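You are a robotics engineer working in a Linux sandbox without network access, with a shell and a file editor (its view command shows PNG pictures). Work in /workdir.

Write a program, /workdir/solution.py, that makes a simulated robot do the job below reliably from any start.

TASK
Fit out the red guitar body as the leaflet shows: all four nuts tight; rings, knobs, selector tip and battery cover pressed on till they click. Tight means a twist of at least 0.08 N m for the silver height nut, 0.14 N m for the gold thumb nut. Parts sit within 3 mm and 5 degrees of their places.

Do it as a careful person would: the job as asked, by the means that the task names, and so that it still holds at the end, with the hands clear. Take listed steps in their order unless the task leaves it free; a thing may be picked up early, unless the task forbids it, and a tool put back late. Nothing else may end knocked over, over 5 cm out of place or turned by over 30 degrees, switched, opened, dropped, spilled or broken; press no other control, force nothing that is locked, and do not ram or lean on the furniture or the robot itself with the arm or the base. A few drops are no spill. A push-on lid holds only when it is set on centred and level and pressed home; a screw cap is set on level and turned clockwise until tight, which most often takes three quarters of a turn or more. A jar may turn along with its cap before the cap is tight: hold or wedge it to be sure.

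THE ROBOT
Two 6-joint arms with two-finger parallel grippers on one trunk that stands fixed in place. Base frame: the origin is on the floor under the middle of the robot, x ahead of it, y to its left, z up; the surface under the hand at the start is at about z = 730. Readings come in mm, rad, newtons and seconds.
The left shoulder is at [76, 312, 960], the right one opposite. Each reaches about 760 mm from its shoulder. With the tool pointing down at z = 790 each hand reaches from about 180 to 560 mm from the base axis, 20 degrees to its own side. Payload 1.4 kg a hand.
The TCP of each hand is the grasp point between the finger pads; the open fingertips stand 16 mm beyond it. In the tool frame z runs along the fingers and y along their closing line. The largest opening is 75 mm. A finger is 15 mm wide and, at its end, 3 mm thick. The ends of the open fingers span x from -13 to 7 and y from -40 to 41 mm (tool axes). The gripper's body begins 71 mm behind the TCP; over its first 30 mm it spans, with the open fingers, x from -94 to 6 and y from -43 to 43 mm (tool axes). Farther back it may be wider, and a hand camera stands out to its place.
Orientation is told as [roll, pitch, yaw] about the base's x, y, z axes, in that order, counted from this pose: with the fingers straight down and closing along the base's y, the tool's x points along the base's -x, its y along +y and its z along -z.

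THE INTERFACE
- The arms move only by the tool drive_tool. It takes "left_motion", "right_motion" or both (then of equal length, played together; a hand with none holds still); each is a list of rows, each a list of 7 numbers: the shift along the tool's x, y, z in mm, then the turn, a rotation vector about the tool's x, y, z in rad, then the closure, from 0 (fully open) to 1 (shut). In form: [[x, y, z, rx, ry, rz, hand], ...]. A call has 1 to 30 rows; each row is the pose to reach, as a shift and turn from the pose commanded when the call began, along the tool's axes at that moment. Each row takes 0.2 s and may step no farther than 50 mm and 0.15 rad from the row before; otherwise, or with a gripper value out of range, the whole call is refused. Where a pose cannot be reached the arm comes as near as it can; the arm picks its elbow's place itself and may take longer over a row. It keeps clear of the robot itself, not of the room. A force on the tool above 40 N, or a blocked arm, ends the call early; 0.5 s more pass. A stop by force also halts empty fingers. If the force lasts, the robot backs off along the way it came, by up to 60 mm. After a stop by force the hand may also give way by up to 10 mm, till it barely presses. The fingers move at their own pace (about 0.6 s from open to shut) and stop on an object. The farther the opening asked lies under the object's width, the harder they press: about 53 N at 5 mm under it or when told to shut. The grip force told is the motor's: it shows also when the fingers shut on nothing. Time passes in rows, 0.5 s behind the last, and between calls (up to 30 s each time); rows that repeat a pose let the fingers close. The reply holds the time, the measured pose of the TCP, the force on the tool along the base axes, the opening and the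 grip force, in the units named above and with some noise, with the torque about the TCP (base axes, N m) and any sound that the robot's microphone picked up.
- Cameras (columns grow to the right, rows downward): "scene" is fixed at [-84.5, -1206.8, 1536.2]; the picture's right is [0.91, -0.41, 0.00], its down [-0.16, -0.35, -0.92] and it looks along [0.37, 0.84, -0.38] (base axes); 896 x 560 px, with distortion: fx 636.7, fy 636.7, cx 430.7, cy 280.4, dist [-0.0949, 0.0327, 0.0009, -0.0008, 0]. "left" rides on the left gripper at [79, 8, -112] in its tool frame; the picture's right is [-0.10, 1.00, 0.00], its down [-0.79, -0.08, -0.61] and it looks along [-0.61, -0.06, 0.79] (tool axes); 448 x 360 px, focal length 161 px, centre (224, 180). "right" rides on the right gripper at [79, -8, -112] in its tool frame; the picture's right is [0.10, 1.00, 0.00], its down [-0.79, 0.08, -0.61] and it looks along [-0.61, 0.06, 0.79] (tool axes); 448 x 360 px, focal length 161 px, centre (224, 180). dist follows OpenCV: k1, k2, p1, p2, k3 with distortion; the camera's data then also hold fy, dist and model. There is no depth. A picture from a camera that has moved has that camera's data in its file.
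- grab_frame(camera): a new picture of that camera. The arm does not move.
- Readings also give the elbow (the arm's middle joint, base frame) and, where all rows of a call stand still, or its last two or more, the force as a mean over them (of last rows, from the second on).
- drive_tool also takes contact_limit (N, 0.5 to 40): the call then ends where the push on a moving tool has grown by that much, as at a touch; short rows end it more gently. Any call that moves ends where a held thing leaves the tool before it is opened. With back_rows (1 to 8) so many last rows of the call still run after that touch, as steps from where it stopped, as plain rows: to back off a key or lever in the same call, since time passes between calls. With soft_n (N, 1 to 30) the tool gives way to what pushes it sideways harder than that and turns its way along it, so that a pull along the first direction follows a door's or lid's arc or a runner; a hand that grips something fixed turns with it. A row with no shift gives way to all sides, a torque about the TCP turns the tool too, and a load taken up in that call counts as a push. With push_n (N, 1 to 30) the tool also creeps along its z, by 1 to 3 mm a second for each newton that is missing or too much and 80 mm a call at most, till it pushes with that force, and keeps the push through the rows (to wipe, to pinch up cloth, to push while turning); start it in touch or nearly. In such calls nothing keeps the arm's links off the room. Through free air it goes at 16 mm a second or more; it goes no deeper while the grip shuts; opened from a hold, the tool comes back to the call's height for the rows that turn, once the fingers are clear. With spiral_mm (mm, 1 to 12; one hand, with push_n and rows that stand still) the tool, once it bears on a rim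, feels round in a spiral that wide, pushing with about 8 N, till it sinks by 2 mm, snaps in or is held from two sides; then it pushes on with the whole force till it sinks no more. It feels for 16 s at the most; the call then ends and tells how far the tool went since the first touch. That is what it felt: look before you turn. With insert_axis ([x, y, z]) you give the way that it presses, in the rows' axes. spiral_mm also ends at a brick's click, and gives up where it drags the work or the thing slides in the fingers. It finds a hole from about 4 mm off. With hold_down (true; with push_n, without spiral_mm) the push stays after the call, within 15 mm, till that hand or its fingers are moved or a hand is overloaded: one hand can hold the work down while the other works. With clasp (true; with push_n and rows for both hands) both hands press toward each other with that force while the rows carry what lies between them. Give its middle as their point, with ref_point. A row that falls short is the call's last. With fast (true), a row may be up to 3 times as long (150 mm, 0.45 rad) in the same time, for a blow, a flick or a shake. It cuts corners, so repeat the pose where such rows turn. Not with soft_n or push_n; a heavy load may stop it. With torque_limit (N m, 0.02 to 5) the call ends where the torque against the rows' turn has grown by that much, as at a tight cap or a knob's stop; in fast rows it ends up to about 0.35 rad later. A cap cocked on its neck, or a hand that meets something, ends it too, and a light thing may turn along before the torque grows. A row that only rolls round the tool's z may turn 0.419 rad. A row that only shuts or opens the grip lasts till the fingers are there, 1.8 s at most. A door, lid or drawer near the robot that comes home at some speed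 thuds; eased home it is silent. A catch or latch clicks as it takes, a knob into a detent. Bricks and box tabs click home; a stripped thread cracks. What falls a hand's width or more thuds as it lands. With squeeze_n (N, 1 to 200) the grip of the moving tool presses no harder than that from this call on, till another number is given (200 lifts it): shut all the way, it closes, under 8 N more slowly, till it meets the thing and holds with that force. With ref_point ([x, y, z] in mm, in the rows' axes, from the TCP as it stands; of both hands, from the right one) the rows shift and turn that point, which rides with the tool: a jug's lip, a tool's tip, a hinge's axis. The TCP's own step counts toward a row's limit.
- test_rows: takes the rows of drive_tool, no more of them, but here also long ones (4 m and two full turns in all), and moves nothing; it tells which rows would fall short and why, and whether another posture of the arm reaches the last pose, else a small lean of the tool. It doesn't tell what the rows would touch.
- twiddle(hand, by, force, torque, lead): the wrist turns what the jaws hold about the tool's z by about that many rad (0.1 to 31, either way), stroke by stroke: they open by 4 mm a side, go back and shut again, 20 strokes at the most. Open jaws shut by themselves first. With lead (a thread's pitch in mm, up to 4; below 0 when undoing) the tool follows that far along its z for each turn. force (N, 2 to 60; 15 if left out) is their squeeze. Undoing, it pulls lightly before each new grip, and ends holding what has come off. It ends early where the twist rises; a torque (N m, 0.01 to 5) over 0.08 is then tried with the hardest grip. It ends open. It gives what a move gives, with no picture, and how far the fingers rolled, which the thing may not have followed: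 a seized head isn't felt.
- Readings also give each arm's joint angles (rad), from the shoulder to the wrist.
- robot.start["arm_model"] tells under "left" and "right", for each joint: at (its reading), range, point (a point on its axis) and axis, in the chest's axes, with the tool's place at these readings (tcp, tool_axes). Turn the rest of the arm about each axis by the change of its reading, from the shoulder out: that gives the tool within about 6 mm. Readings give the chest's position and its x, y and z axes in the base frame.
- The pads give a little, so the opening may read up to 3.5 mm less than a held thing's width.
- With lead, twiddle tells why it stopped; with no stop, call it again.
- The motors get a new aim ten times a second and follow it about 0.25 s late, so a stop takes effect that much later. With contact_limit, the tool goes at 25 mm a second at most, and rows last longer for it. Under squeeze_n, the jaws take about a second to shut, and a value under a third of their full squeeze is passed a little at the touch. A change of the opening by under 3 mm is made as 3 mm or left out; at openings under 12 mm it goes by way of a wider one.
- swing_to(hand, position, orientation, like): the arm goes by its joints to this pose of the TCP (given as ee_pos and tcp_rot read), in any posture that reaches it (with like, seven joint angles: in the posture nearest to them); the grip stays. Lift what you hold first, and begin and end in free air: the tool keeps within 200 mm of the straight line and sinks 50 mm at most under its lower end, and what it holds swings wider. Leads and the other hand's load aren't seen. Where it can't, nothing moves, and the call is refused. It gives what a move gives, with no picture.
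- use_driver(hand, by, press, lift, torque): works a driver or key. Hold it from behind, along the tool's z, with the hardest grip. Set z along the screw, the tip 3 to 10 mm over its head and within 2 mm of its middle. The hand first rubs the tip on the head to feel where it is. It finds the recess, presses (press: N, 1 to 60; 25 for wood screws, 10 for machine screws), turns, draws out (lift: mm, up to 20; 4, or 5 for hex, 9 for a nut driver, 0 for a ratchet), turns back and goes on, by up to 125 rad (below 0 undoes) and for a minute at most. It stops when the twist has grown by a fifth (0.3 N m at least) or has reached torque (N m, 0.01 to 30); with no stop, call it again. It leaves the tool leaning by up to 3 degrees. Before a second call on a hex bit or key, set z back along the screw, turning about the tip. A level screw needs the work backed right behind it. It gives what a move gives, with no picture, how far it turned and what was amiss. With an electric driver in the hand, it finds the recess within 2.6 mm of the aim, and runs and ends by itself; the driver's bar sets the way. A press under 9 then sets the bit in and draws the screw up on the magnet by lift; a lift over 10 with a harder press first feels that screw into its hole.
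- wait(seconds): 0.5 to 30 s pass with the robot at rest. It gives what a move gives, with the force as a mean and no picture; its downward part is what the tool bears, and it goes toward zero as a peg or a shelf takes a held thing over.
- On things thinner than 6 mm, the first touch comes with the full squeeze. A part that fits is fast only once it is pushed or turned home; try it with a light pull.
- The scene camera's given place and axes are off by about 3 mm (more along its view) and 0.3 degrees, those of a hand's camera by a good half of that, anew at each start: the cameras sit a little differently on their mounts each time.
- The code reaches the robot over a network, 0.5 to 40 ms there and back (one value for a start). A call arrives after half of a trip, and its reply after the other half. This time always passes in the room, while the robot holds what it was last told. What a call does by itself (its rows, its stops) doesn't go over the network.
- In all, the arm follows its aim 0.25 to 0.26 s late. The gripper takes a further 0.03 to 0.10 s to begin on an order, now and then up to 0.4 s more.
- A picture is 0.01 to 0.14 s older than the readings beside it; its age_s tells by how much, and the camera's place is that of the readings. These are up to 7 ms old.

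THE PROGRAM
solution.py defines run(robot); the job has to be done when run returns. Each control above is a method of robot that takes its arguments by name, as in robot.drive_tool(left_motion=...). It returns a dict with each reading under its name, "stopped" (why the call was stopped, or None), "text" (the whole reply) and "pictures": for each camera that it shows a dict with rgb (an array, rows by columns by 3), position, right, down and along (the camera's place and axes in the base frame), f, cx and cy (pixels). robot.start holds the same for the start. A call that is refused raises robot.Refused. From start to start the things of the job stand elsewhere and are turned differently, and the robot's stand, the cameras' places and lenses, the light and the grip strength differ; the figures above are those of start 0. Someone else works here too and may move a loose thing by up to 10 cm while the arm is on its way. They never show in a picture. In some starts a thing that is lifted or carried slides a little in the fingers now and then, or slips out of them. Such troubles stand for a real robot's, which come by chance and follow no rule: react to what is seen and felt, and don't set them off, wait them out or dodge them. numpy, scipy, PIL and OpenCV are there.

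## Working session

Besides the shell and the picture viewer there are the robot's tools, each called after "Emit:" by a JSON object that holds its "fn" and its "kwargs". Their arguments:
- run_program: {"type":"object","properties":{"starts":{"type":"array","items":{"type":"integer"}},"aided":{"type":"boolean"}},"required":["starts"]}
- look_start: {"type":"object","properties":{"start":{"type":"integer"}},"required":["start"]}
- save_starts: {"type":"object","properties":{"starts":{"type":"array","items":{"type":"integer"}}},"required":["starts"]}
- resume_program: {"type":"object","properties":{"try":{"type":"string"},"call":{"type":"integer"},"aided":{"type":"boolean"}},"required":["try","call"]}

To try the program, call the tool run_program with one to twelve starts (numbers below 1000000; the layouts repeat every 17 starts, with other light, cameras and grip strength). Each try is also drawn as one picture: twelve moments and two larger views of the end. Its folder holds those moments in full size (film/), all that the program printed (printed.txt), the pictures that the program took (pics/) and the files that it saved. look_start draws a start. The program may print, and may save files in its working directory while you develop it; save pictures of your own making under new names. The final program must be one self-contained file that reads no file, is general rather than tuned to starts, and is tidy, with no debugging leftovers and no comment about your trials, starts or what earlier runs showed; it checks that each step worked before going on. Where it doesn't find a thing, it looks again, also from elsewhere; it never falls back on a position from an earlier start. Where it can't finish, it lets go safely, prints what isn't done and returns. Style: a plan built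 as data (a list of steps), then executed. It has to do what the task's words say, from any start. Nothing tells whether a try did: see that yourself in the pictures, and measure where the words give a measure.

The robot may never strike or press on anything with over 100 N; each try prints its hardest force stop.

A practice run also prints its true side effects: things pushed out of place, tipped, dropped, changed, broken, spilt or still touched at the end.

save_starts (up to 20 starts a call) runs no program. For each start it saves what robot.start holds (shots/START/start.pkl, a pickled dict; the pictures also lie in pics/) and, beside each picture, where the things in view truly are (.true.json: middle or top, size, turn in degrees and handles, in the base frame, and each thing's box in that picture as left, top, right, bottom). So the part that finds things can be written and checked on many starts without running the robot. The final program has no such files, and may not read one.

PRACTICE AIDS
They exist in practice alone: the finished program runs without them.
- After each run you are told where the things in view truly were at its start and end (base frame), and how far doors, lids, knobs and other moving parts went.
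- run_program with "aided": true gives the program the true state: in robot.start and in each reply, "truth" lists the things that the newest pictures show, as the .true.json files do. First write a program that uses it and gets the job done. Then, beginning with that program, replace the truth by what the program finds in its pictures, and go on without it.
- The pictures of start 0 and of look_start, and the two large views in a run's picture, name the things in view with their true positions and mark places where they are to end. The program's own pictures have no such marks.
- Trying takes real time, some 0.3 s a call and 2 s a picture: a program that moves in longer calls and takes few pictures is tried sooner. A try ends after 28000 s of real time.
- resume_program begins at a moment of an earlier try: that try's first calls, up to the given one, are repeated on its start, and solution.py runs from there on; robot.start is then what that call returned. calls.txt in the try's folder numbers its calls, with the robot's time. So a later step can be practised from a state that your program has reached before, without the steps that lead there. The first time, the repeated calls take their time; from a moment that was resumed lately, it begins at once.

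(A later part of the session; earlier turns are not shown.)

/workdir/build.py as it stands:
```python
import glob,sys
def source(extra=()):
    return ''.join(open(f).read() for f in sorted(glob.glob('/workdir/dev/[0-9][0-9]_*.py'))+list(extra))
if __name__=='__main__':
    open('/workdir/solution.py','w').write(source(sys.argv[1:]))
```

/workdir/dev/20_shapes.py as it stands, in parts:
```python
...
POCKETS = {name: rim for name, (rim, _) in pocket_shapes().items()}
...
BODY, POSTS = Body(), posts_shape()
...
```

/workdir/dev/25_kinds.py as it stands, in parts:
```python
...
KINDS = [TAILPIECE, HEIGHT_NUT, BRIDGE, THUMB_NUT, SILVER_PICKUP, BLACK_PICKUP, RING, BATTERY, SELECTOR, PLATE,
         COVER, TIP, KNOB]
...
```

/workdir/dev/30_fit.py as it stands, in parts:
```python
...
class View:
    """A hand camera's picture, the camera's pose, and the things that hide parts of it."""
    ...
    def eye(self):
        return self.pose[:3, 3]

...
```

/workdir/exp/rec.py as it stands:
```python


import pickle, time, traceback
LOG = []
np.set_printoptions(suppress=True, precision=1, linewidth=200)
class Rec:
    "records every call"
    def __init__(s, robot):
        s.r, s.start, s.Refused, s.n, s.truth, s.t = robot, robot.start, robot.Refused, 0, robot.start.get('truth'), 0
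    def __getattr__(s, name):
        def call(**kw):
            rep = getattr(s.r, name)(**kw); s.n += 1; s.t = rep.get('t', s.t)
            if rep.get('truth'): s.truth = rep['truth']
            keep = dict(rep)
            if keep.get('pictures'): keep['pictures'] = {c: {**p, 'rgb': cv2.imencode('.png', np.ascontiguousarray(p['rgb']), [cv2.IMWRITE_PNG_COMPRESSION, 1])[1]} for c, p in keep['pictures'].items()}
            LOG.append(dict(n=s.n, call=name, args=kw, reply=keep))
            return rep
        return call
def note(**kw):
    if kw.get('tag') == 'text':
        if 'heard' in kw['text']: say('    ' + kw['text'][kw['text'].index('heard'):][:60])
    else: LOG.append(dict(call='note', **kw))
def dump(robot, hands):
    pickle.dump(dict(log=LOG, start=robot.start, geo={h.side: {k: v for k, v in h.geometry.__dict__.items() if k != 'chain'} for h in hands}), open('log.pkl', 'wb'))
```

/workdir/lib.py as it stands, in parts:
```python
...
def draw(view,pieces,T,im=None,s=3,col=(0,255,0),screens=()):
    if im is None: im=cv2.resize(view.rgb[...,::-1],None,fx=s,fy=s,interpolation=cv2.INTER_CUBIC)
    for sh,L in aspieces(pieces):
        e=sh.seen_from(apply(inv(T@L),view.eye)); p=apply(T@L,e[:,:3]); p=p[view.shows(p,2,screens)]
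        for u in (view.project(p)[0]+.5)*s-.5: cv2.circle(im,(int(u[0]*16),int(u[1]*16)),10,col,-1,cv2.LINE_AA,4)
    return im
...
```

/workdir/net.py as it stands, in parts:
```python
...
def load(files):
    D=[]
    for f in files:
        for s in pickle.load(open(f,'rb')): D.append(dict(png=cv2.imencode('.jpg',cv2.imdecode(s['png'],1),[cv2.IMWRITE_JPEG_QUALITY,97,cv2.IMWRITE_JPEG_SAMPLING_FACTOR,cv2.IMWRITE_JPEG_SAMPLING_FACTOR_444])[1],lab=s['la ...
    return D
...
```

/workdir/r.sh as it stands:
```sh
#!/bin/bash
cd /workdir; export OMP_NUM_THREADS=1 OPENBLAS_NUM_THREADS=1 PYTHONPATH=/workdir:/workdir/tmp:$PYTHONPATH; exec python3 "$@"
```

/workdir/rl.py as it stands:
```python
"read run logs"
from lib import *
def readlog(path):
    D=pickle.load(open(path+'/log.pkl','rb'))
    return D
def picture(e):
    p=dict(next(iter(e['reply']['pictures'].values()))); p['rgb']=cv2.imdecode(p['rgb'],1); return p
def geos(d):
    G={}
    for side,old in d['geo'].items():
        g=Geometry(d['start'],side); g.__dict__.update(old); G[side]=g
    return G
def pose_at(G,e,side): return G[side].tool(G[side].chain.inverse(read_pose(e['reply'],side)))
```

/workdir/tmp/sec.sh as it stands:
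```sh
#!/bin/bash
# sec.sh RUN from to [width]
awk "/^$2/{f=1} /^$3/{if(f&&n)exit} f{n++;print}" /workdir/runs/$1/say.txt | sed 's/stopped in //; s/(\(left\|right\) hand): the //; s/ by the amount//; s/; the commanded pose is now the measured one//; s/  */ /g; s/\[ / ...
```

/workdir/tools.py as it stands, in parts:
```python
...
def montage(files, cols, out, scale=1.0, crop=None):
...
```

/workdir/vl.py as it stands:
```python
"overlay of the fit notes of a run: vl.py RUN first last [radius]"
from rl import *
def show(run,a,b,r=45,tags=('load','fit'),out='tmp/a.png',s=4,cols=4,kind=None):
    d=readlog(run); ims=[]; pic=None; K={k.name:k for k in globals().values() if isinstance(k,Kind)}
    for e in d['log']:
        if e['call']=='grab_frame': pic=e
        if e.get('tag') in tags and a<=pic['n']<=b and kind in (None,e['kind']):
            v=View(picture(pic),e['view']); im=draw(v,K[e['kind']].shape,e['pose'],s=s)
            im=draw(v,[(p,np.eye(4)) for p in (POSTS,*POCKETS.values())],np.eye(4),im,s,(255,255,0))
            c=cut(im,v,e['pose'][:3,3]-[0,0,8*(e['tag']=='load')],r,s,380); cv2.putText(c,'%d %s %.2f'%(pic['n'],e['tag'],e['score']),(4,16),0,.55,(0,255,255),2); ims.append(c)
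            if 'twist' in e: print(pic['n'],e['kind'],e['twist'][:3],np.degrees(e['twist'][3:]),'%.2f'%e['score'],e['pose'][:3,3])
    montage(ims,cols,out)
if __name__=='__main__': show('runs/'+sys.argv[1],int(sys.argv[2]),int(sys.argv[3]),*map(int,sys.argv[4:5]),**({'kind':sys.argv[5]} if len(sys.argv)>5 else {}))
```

```bash
cd /workdir && cat > tmp/v2.py <<'EOF'
"v2.py RUN r n n n ... : raw crops and overlays at these grab_frame calls (nearest following)"
from vl import *
run=sys.argv[1]; r=int(sys.argv[2]); want=list(map(int,sys.argv[3:])); d=readlog('runs/'+run); K={k.name:k for k in KINDS}; ims=[]; raw=[]; pic=None; cur=None
for e in d['log']:
    if e['call']=='grab_frame':
        pic=e; cur=None
    if e.get('tag') in ('load','fit') and (cur is not None or want and pic['n']>=want[0]):
        v=View(picture(pic),e['view']); s=5
        if cur is None:
            want.pop(0); cur=draw(v,[(p,np.eye(4)) for p in (POSTS,*POCKETS.values())],np.eye(4),None,s,(255,255,0)); at=e['pose'][:3,3]-[0,0,8*(e['tag']=='load')]
            raw.append(cut(cv2.resize(v.rgb[...,::-1],None,fx=s,fy=s,interpolation=cv2.INTER_CUBIC),v,at,r,s,400)); ims.append(None)
        cur=draw(v,K[e['kind']].shape,e['pose'],cur,s); ims[-1]=cut(cur,v,at,r,s,400); cv2.putText(ims[-1],'%d %s'%(pic['n'],e['kind']),(4,16),0,.55,(0,255,255),2)
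montage(raw+ims,len(raw),'tmp/a.png')
EOF
cat > tmp/v3.py <<'EOF'
"v3.py RUN text : call numbers of say lines"
import sys,pickle
d=pickle.load(open(f'runs/{sys.argv[1]}/log.pkl','rb')); n=0; a,b=(int(x) for x in sys.argv[3:5]) if len(sys.argv)>3 else (0,99999)
for e in d['log']:
    if e['call']!='note': n=e['n']
    if e.get('tag')=='say' and sys.argv[2] in e['text'] and a<=n<=b: print(n,e['text'][:110])
EOF
./r.sh tmp/v3.py 023_start64 inspect 1490 2000; ./r.sh tmp/v3.py 023_start64 "dab 0" 1490 2000
```

```text
1498   inspect 0.76 n 113 like 1.16 off [ 0.2 -1.3 -1.2 -0.2  3.2  0.1] true [-93.7 -85.1   2. ] yaw 91.0 T 0
1604   inspect 0.38 n 113 like -0.74 off [0.4 0.7 0.2 0.1 1.1 0. ] 
1607   inspect 0.33 n 254 like -0.62 off [ 0.1 -0.7 -0.9 -2.3  2.   1. ] 
1611   inspect 0.30 n 387 like -0.67 off [ 0.6 -1.6  1.  -2.8  1.2  1.1] 
1682   inspect 0.74 n 113 like -0.82 off [ 0.5 -1.2 -0.1  0.9 -0.6  0.1] true [-89.7  86.9   5. ] yaw 91.0 T 0
1917   inspect 0.75 n 88 like 0.68 off [ 0.5 -0.1  2.7 -1.4  1.7  0. ] true [-66.7 -84.1  15. ] yaw -168.0 T 0
1921   inspect 0.75 n 193 like 0.89 off [ 0.3 -0.2  3.6 -1.3 -1.4  0. ] true [-66.7 -84.1  15. ] yaw -168.0 T 0
1925   inspect 0.70 n 288 like 0.81 off [ 0.5 -0.4  3.  -1.9 -1.4  0. ] true [-66.7 -84.1  15. ] yaw -168.0 T 0
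1965   inspect 0.73 n 89 like 0.95 off [-0.4  0.1  2.8 -0.8  0.   0. ] true [-121.7  -85.1   15. ] yaw 32.0 T 0
1968   inspect 0.66 n 196 like 0.93 off [ 0.7 -0.2  0.  -1.4  1.  -0. ] true [-121.7  -85.1   15. ] yaw 32.0 T 0
1574   dab 0 aim [ 0.  -4.5] top 4.0 landed [ 0.8 -3.6  7.2] now [-2.3 -8.   2.5]
1668   dab 0 aim [ 0.  -4.5] top 4.0 landed [ 0.2 -3.2  6.2] now [-2.3 -7.2  1.3]
1705   dab 0 aim [0. 0.] top 12.0 landed [-1.4 -0.1 14.6] now [-1.   0.2 10.8]
1906   dab 0 aim [0. 0.] top 12.0 landed [ 0.2  0.2 12.5] now [ 1.4 -1.   5.8]
1954   dab 0 aim [0. 0.] top 12.0 landed [ 0.1 -1.1 10.1] now [-0.1 -1.4  5.7]
```

```bash
cd /workdir && ./r.sh tmp/v2.py 023_start64 40 1706 1740 1900 1917 && cp tmp/a.png tmp/b.png; ./r.sh tmp/v2.py 023_start64 70 1568 1582 1604 1682
```

```text
(no output)
```

View /workdir/tmp/b.png

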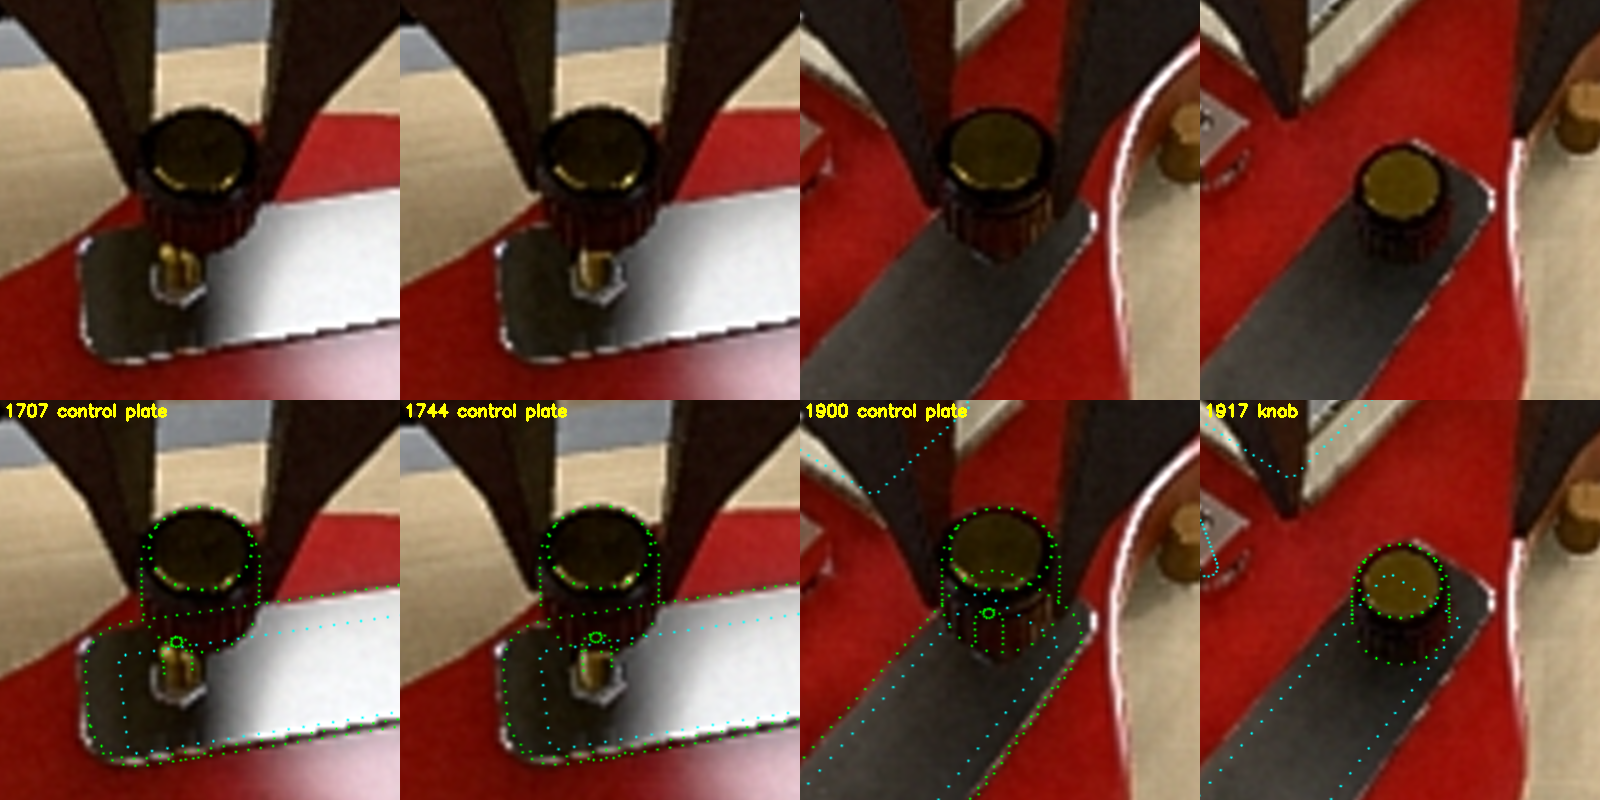

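View /workdir/tmp/a.png

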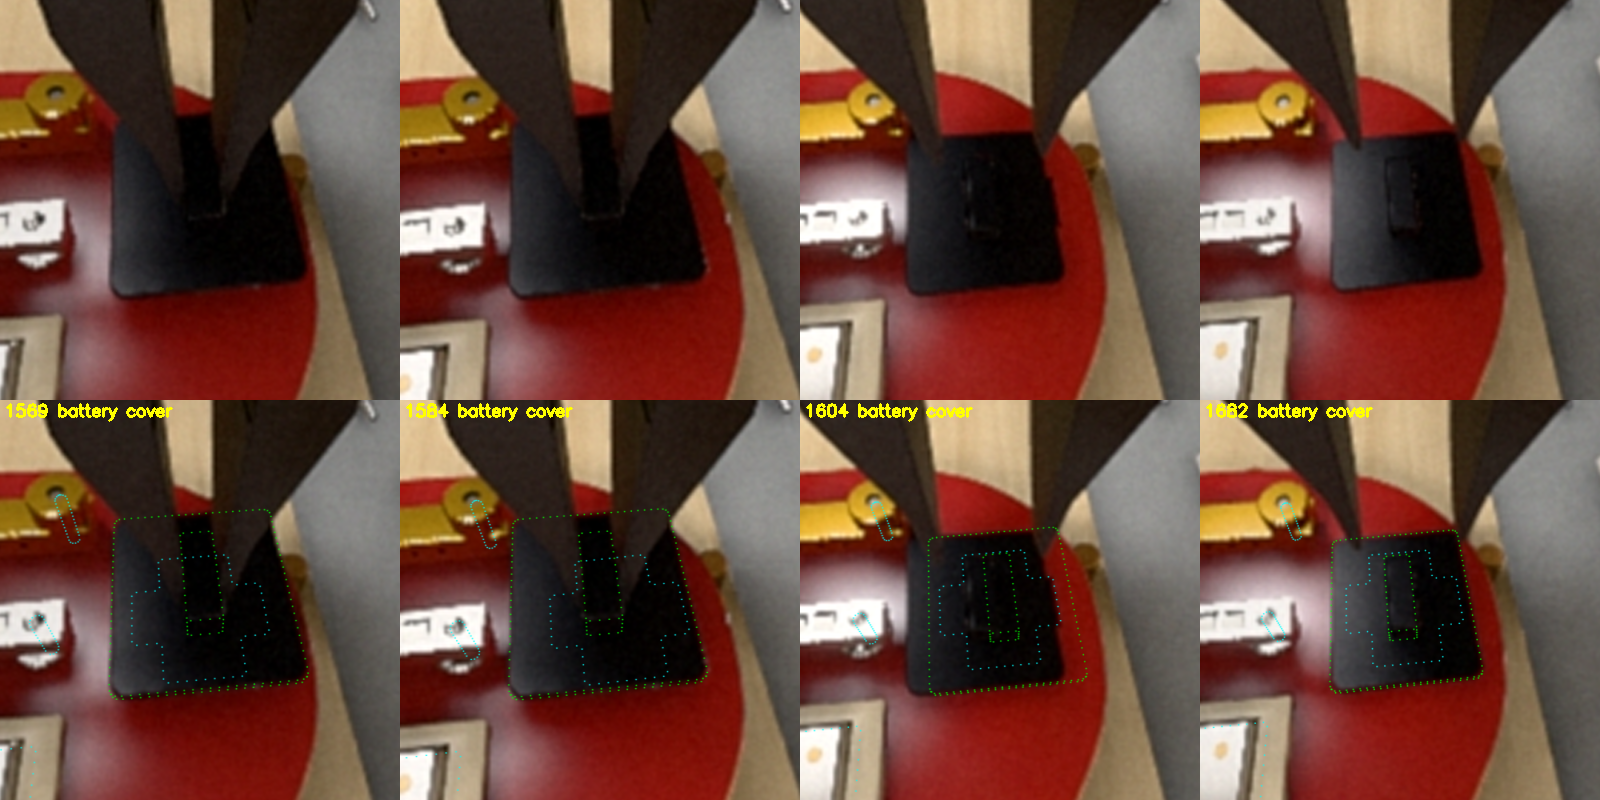

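```bash
cd /workdir && tmp/sec.sh 023_start71 "silver pickup t" "end t" 130 | grep -v "^ load\|^ plan\|^ seen\|^ base\|^ sink" | awk '/dab ([5-9]|1[0-9]|2[0-9]) /{if(++k%4)next} {print}' | head -150
```

```text
silver pickup t 3062 call 1376 real 1850 cpu 188
 left tilt 23 final True opening 56 miss [-0.7 -0.6 -1. ]
 width 37.3 of 38.0
 fitting at tilt 22 lift 0.7
 dab 0 aim [0. 0.] top 14.0 landed [-0.7 0.5 13. ] now [-0.5 -0.1 7.6]
 inspect 0.81 n 142 like 0.85 off [0.4 1.6 -2.3 0.9 1.8 0.4] true [-29.6 1.9 -1. ] yaw 88.0 T 0
 inspect 0.78 n 292 like 0.89 off [0.3 1.7 -2.6 0.8 1.8 0.5] true [-29.6 1.9 -1. ] yaw 88.0 T 0
 inspect 0.79 n 433 like 0.93 off [0.4 0.7 -1.5 0.4 1.2 0.6] true [-29.6 1.9 -1. ] yaw 88.0 T 0
black pickup t 3130 call 1411 real 1888 cpu 195
 left tilt 16 final False opening 56 miss [-0.2 0.4 2.1]
 width 37.3 of 38.0
 put at [0. -150. -36.] tilt 2 slant 3 lift 0.0 miss [2.2 -1.1 0.2]
 right tilt 15 final True opening 53 miss [-1. 1. 0.9]
 width 37.0 of 38.0
 fitting at tilt 15 lift 0.0
 dab 0 aim [0. 0.] top 14.0 landed [-0.6 0.9 15.3] now [0.5 -2.6 10.9]
 dab 1 aim [0.2 -0.2] top 14.0 landed [0.7 0.8 17.7] now [0.7 -5.7 10.2]
 dab 2 aim [0. -0.8] top 14.0 landed [-0.1 -0.4 17.1] now [1.3 -3. 10.7]
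 dab 3 aim [0.2 -0.8] top 14.0 landed [0.3 -0.4 15.8] now [0.2 -0.8 4.8]
 inspect 0.83 n 143 like 0.94 off [0.6 -0.1 -0.9 -0.1 -0.5 -0.2] true [46.3 -1.1 -1. ] yaw 88.0 T 0
ring t 3338 call 1502 real 2008 cpu 214
 left tilt 42 final False opening 70 miss [0.3 -3.6 -1.6]
 width 50.8 of 52.0
 put at [-336. -90. -36.] tilt 48 slant -0 lift 0.0 miss [0.2 -1.2 0. ]
 left tilt 23 final True opening 70 miss [0.3 0.8 0.8]
 width 50.8 of 52.0
 fitting at tilt 23 lift 0.0
 dab 0 aim [0. 0.] top 11.6 landed [0.1 0.7 14.6] now [-1.5 -1.1 3.5]
 press 12 z 19.5 F [-1.1, -0.1, 8.8] w 50.8
 press 18 z 17.8 F [-5.6, 3.2, 13.9] w 50.8
 heard: snap
 press 24 z 14.7 F [1.5, -0.8, 20.8] w 50.8
 inspect 0.85 n 232 like 1.35 off [-0.7 -1.1 1.4 0.3 -0. 0.1] true [-29.6 1.9 4. ] yaw -91.0 T 0
ring t 3478 call 1566 real 2099 cpu 228
 left tilt 30 final True opening 70 miss [-0.2 -0.2 0.6]
 width 50.8 of 52.0
 fitting at tilt 30 lift 0.0
 dab 0 aim [0. 0.] top 11.6 landed [-0.6 -0.6 11.4] now [-1.1 -2.4 5.3]
 press 12 z 18.1 F [0.7, -0.8, 9.8] w 50.8
 press 18 z 16.2 F [3.2, -2.6, 15.4] w 50.8
 heard: snap | stops so far: 1 | row 8 (left hand)
 inspect 0.80 n 226 like 1.26 off [-0.5 -0.5 1.3 0.2 0.7 0.8] true [46.3 -1.1 4. ] yaw -91.0 T 0
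battery t 3557 call 1604 real 2152 cpu 237
 right tilt 30 final False opening 44 miss [0.2 0.2 2.3]
 width 24.8 of 26.0
 put at [156. -126. -36.] tilt 31 slant 0 lift 0.0 miss [0.4 1.5 -0. ]
 left tilt 30 final False opening 44 miss [-0.9 0.6 0.3]
 width 24.8 of 26.0
 put at [-216. -126. -36.] tilt 31 slant 0 lift 0.0 miss [-1.6 0.1 0.3]
 left tilt 30 final True opening 66 miss [0.6 -0. 1. ]
 width 46.9 of 48.0
 fitting at tilt 31 lift 14.2
 dab 0 aim [0. 0.] top 22.5 landed [0.7 -0.3 20. ] now [0.6 0.5 15.4]
 inspect 0.96 n 38 like 0.83 off [0.9 -0.1 0.5 0.7 0.6 -0.2] true [-85.6 90.9 -14. ] yaw -93.0 T 0
selector t 3722 call 1678 real 2237 cpu 261
 right tilt 0 final True opening 33 miss [-0.2 -0.8 -0.1]
 width 23.8 of 15.0
 TROUBLE the selector did not lie between the fingers as planned | 
 right tilt 0 final True opening 33 miss [-0.2 1.3 2.8]
 width 14.5 of 15.0
 fitting at tilt 0 lift 0.0
 dab 0 aim [0. 0.] top 16.0 landed [0.4 -0.8 15.3] now [-0. -0.3 7.9]
 inspect 0.87 n 99 like 0.74 off [0. -0.3 4.1 1.2 -0.2 0. ] true [60.3 -79.1 5. ] yaw -22.0 T 0
 inspect 0.86 n 206 like 0.79 off [0.6 -0.8 5.4 1.2 -0.7 0. ] true [60.3 -79.1 5. ] yaw -22.0 T 0
 inspect 0.82 n 309 like 0.87 off [-0.1 -0.4 3.6 1.1 -0.1 -0. ] true [60.3 -79.1 5. ] yaw -22.0 T 0
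 poke at [64.6 -73.2 13.2] right tilt 0
 inspect 0.90 n 96 like 0.62 off [0.2 -1.1 4.2 0.8 -0.2 0. ] true [61.3 -80.1 5. ] yaw -24.0 T 0
 inspect 0.84 n 197 like 0.83 off [1.3 -0.8 1.7 1.1 -0.4 0. ] true [61.3 -80.1 5. ] yaw -24.0 T 0
control plate t 3848 call 1744 real 2295 cpu 270
 right tilt 29 final False opening 23 miss [-0.5 -0.8 -0.3]
 width 5.0 of 5.4
 put at [-228. -108. -36.] tilt 61 slant 0 lift 0.0 miss [1.6 -1. 2.6]
 left tilt 0 final True opening 48 miss [-1.1 -0.3 -0.8]
 width 29.4 of 30.0
 fitting at tilt 2 lift 4.1
 dab 0 aim [0. 0.] top 14.5 landed [0.6 -0. 13.1] now [1.5 -0.2 3.8]
 inspect 0.74 n 105 like 1.25 off [3.8 -1.1 1.1 0.6 -4. 1.1] true [-97.7 -80.1 2. ] yaw -92.0 T 0
 inspect 0.61 n 268 like 1.04 off [1.3 -0.8 3.7 -2.3 2.6 0.5] true [-97.7 -80.1 2. ] yaw -92.0 T 0
 inspect 0.65 n 426 like 1.15 off [0.5 -0.9 3.2 -4.4 0.2 -0. ] true [-97.7 -80.1 2. ] yaw -92.0 T 0
 poke at [-93.4 -81.7 6.3] left tilt 0
 inspect 0.76 n 105 like 1.30 off [1.7 -0.4 -0.1 1.6 -4.2 0.3] true [-97.7 -80.1 2. ] yaw -92.0 T 0
battery cover t 3992 call 1814 real 2366 cpu 284
 right tilt 0 final False opening 29 miss [0.8 1.7 3.8]
 TROUBLE the fingers did not get round the battery cover | 
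 right tilt 0 final False opening 51 miss [-0.6 -0.5 -0. ]
 width 30.7 of 33.0
 put at [180. -108. -36.] tilt 1 slant 0 lift 0.0 miss [1. 0.2 -1.1]
 left tilt 30 final True opening 51 miss [-0. -1.3 -0.5]
 width 30.7 of 33.0
 fitting at tilt 29 lift 0.0
 dab 0 aim [-4.5 -0.1] top 4.0 landed [-5.4 -1.4 4.7] now [-5.9 -2.8 2.8]
 dab 1 aim [0. 0.] top 2.8 landed [-0.5 0.1 1.5] now [0.6 1.1 -0.7]
 press 12 z 20.6 F [-1.5, 0.9, 9.5] w 30.7
 heard: snap | stops so far: 2 | row 8 (left hand)
 inspect 0.73 n 136 like -0.32 off [0.5 1.5 0.9 0.2 -0.8 0.3] 
selector tip t 4173 call 1901 real 2448 cpu 295
 right tilt 23 final False opening 30 miss [-1.3 0.3 -1.2]
 width 11.2 of 12.0
 put at [222. -120. -36.] tilt 22 slant -0 lift 1.0 miss [-0.1 0.4 -0.5]
 right tilt 23 final False opening 30 miss [0.8 -0.8 -0.1]
 width 10.9 of 12.0
 put at [336. -90. -36.] tilt 44 slant 0 lift 0.0 miss [0.9 0. -0.2]
 right tilt 0 final True opening 30 miss [0.1 -0.8 -0.2]
 width 11.2 of 12.0
 fitting at tilt 0 lift 0.0
 dab 0 aim [0. 0.] top 11.5 landed [-0.3 -1. 9.4] now [0.2 -0.3 3.8]
 heard: snap | stops so far: 2
 press 12 z 30.8 F [4.7, 2.9, 10.8] w 11.2
 inspect 0.87 n 30 like 0.59 off [-0.2 -0.4 1.9 -3.1 -0.4 -0. ] true [60.3 -80.1 23. ] yaw 52.0 T 0
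knob t 4397 call 1999 real 2561 cpu 329
 right tilt 0 final True opening 39 miss [-0.8 2.8 2.9]
 TROUBLE the fingers did not get round the knob | 
 right tilt 0 final True opening 39 miss [0.3 0.3 0.5]
 width 18.8 of 21.0
 fitting at tilt 1 lift 0.0
 dab 0 aim [0. 0.] top 12.0 landed [-1. -0.8 13.2] now [-0.1 -0.3 8.2]
 dab 1 aim [0.2 0.2] top 12.0 landed [-1.6 1.4 14.3] now [-0.9 -0.4 8.6]
 dab 2 aim [0.2 0.2] top 12.0 landed [-0.2 0.4 13.8] now [0.7 -1.9 8.6]
 dab 3 aim [0.8 -0.2] top 12.0 landed [1.4 -1.3 8.7] now [0.8 -2. 8.1]
 dab 4 aim [0.5 0.2] top 12.0 landed [0.7 -0.2 11.6] now [3.7 -3.7 8.6]
 dab 8 aim [-1.2 0. ] top 12.0 landed [-0.6 -1.1 10.1] now [0.3 -2.7 9.1]
 dab 12 aim [2. 0.2] top 12.0 landed [1.5 0.2 15.7] now [3.6 -4.5 9. ]
 dab 16 aim [-1. 0.8] top 12.0 landed [-0.9 0.6 12.7] now [-1.9 -0.2 9.8]
 dab 20 aim [2.2 1. ] top 12.0 landed [1.9 0.8 16.4] now [5.6 -4.7 8.6]
 TROUBLE the knob did not go in | 
 put at [-126. -156. -36.] tilt 7 slant 0 lift 0.0 miss [-1.5 0.1 1.4]
 right tilt 0 final True opening 39 miss [0.6 -0.8 -0.5]
 width 19.1 of 21.0
 fitting at tilt 0 lift 0.0
 dab 0 aim [0. 0.] top 12.0 landed [-2.1 0.6 16.5] now [1.7 -1.7 11.9]
 dab 1 aim [0. 0.] top 12.0 landed [-1.4 1.6 15.8] now [2.5 1.1 2.6]
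 press 12 z 23.2 F [-2.4, -1.3, 9.3] w 19.1
 heard: snap | stops so far: 2
 press 18 z 20.7 F [4.3, 2.0, 15.3] w 19.1
 inspect 0.73 n 85 like 0.48 off [1.2 -0.6 3.3 -0.3 0.7 -0. ] true [-69.7 -81.1 15. ] yaw 104.0 T 0
 inspect 0.75 n 184 like 0.81 off [1.4 -0.4 3. -0.3 -1.2 -0. ] true [-69.7 -81.1 15. ] yaw 104.0 T 0
 inspect 0.71 n 289 like 0.87 off [1.2 -0.7 2.2 -1.4 -0.8 -0. ] true [-69.7 -81.1 15. ] yaw 104.0 T 0
knob t 4995 call 2286 real 2934 cpu 352
 left tilt 2 final False opening 39 miss [-0.3 0.3 -1.2]
 width 19.8 of 21.0
 put at [-234. -120. -36.] tilt 0 slant 0 lift 0.0 miss [0.3 0.8 2. ]
 left tilt 0 final False opening 39 miss [-0.5 0.4 0. ]
 width 19.1 of 21.0
 put at [-234. -120. -36.] tilt 1 slant 0 lift 0.0 miss [0.2 1.6 0.2]
 left tilt 0 final True opening 39 miss [0.1 -0.2 -0.3]
 width 19.5 of 21.0
 fitting at tilt 1 lift 0.0
 dab 0 aim [0. 0.] top 12.0 landed [-0.2 -1.2 12.6] now [-2.2 -2.1 4.9]
 press 12 z 24.4 F [-0.4, -0.3, 8.7] w 19.5
 heard: snap | stops so far: 2
```

```bash
cd /workdir && cat > tmp/v4.py <<'EOF'
"v4.py RUN a b name [name2]: true place of a thing after each call"
import sys,pickle,numpy as np
d=pickle.load(open(f'runs/{sys.argv[1]}/log.pkl','rb')); a,b=int(sys.argv[2]),int(sys.argv[3]); n=0; ref=None
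for e in d['log']:
    if e['call']!='note': n=e['n']
    if not a<=n<=b: continue
    if e.get('tag')=='say' and not e['text'].startswith(('    load','    base')): print('      ',e['text'][:100])
    if e['call']=='drive_tool':
        r=e['reply']; s='left' if 'left_motion' in e['args'] else 'right'; tcp=np.array(r[s+'_ee_pos']); out=[]
        for name in sys.argv[4:]:
            ts=[t for t in r.get('truth') or [] if name in t['name']]
            if ts: t=min(ts,key=lambda t:np.linalg.norm(np.array(t['centre'])-tcp)); out.append('%s y%d T%s'%([int(x) for x in t['centre']],t['yaw'],t.get('tilt')))
        print(n,len(e['args'][s+'_motion']),*out,'tcp',tcp,'F',r[s+'_ft_force'],r[s+'_width'])
EOF
./r.sh tmp/v4.py 023_start64 1700 1738 knob plate
```

```text
1700 10 [379, 113, 809] y25 T2 [381, 137, 780] y91 T0 tcp [377.2 108.9 824.4] F [-0.7, 0.0, -0.8] 19.8
1701 10 [380, 112, 807] y25 T2 [381, 137, 780] y91 T0 tcp [377.3 108.3 822.7] F [0.0, -0.7, -1.6] 19.8
1702 10 [380, 113, 810] y25 T2 [381, 137, 780] y91 T0 tcp [377.7 108.3 825.3] F [1.6, 2.1, -1.6] 19.8
1703 4 [380, 113, 809] y25 T2 [381, 137, 780] y91 T0 tcp [377.2 108.6 823.9] F [-1.0, -1.3, 2.2] 19.8
1704 12 [380, 113, 806] y25 T3 [381, 137, 780] y91 T0 tcp [376.9 108.6 820.3] F [-2.4, -5.2, 2.1] 19.8
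1705 12 [380, 113, 806] y25 T3 [381, 137, 780] y91 T0 tcp [377.1 108.6 820.1] F [-3.7, -4.7, 3.4] 19.8
         dab 0 aim [0. 0.] top 12.0 landed [-1.4 -0.1 14.6] now [-1.   0.2 10.8]
1706 5 [380, 114, 816] y25 T3 [381, 137, 780] y91 T0 tcp [377.9 109.4 832. ] F [1.4, 0.2, -3.3] 19.8
1708 10 [379, 112, 810] y25 T3 [381, 137, 780] y91 T0 tcp [377.3 107.8 825.5] F [-1.0, -1.3, -0.5] 19.8
1709 4 [379, 112, 809] y25 T3 [381, 137, 780] y91 T0 tcp [376.7 108.  824.1] F [-5.1, -7.0, 1.1] 19.8
1710 12 [380, 113, 806] y25 T3 [381, 137, 780] y91 T0 tcp [376.2 108.8 820.4] F [-4.1, -6.1, 1.0] 19.8
1711 12 [379, 113, 806] y26 T3 [381, 137, 780] y91 T0 tcp [375.8 109.  820.4] F [-2.0, -3.2, 2.2] 19.8
         dab 1 aim [0.2 0. ] top 12.0 landed [-0.7 -0.8 14.1] now [-1.5 -1.4 10.3]
1712 5 [380, 113, 814] y26 T3 [381, 137, 780] y91 T0 tcp [377.4 109.  830.9] F [1.5, 1.3, -2.0] 19.8
1714 10 [380, 111, 808] y25 T3 [381, 137, 780] y91 T0 tcp [377.8 106.9 823.9] F [3.0, 3.3, -0.6] 19.8
1715 10 [381, 112, 815] y25 T3 [381, 137, 780] y91 T0 tcp [378.2 108.  830. ] F [1.7, 3.1, -0.5] 19.8
1716 10 [381, 113, 813] y25 T3 [381, 137, 780] y91 T0 tcp [378.6 108.6 828.5] F [4.2, 6.1, 1.0] 19.8
1717 10 [380, 112, 812] y25 T3 [381, 137, 780] y91 T0 tcp [378.5 107.2 827.4] F [1.1, 1.5, -0.7] 19.8
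1718 4 [380, 111, 809] y25 T3 [381, 137, 780] y91 T0 tcp [377.5 106.7 823.9] F [-3.7, -5.3, 0.2] 19.8
1719 12 [379, 109, 806] y25 T3 [381, 137, 780] y91 T0 tcp [375.6 105.1 820.5] F [0.8, 1.2, 4.3] 19.8
1720 12 [379, 109, 806] y25 T3 [381, 137, 780] y91 T0 tcp [375.4 105.1 820.4] F [2.1, 2.8, 5.2] 19.8
         dab 2 aim [0.5 0.2] top 12.0 landed [-0.  -0.1 14. ] now [ 1.7 -2.  10.4]
1721 5 [379, 109, 814] y25 T3 [381, 137, 780] y91 T0 tcp [376.2 104.8 830.4] F [0.1, 0.8, -3.5] 19.8
1723 10 [380, 111, 810] y25 T3 [381, 137, 780] y91 T0 tcp [377.2 107.5 826. ] F [0.6, 1.7, -0.5] 19.8
1724 4 [380, 111, 809] y25 T3 [381, 137, 780] y91 T0 tcp [377.2 106.9 823.9] F [-2.3, -4.9, 1.5] 19.8
1725 12 [379, 109, 806] y25 T3 [381, 137, 780] y91 T0 tcp [375.8 105.3 820.4] F [1.4, 2.6, 3.3] 19.8
1726 12 [379, 109, 806] y25 T3 [381, 137, 780] y91 T0 tcp [375.2 105.5 820.4] F [0.1, -0.7, 4.7] 19.8
         dab 3 aim [0.8 0.5] top 12.0 landed [ 0.9  1.  14.1] now [ 2.  -1.4 10.5]
1727 5 [379, 110, 815] y25 T3 [381, 137, 780] y91 T0 tcp [376.5 105.9 831.7] F [-0.2, 1.1, -3.1] 19.8
1729 10 [379, 110, 809] y25 T3 [381, 137, 780] y91 T0 tcp [375.6 106.6 825.1] F [-0.3, 1.3, -0.9] 19.8
1730 10 [380, 111, 812] y25 T3 [381, 137, 780] y91 T0 tcp [377.1 108.1 827.6] F [1.6, 2.8, -0.9] 19.8
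1731 10 [379, 111, 812] y25 T3 [381, 137, 780] y91 T0 tcp [375.7 107.6 827.3] F [1.3, 2.1, 0.1] 19.8
1732 4 [379, 110, 808] y25 T3 [381, 137, 780] y91 T0 tcp [374.7 106.9 823.3] F [-1.3, -2.7, 1.4] 19.8
1733 12 [377, 108, 806] y25 T3 [381, 137, 780] y91 T0 tcp [373.2 105.  820.7] F [-0.2, 1.3, 3.4] 19.8
1734 12 [377, 108, 806] y25 T3 [381, 137, 780] y91 T0 tcp [373.  104.9 820.5] F [-3.4, -5.5, 2.7] 19.8
         dab 4 aim [ 1.  -0.5] top 12.0 landed [ 0.9 -1.  13.7] now [ 3.2 -2.4 10.8]
1735 4 [378, 109, 816] y25 T3 [381, 137, 780] y91 T0 tcp [374.8 105.  831.9] F [-0.1, 0.9, -3.7] 19.8
1737 10 [381, 114, 813] y25 T3 [381, 137, 780] y91 T0 tcp [377.5 110.3 828. ] F [-3.0, -4.8, -2.2] 19.8
1738 10 [380, 112, 808] y25 T3 [381, 137, 780] y91 T0 tcp [377.6 108.5 823. ] F [0.3, 1.3, -0.8] 19.8
```

```bash
cd /workdir && wc -l dev/*.py exp/*.py && cat b.sh r.sh
```

```text
   238 dev/10_geom.py
   158 dev/20_shapes.py
   198 dev/25_kinds.py
   138 dev/30_fit.py
   162 dev/40_arm.py
   237 dev/45_hand.py
    66 dev/50_body.py
   216 dev/55_plan.py
   208 dev/60_see.py
   500 dev/70_act.py
    80 dev/80_job.py
   835 dev/95_weights.py
    28 dev/base0.py
    73 dev/base1.py
    25 dev/kin0.py
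    15 exp/cal.py
    30 exp/dev.py
    57 exp/full.py
    48 exp/glide.py
    14 exp/m1.py
    25 exp/m2.py
    31 exp/m3.py
    52 exp/m4.py
    32 exp/m5.py
    20 exp/m6.py
    24 exp/rec.py
    36 exp/survey.py
    11 exp/truth.py
  3557 total
#!/bin/bash
cd /workdir && python3 build.py exp/rec.py exp/full.py ${1:+exp/$1.py} && python3 -c "exec(open('solution.py').read())"
#!/bin/bash
cd /workdir; export OMP_NUM_THREADS=1 OPENBLAS_NUM_THREADS=1 PYTHONPATH=/workdir:/workdir/tmp:$PYTHONPATH; exec python3 "$@"
```

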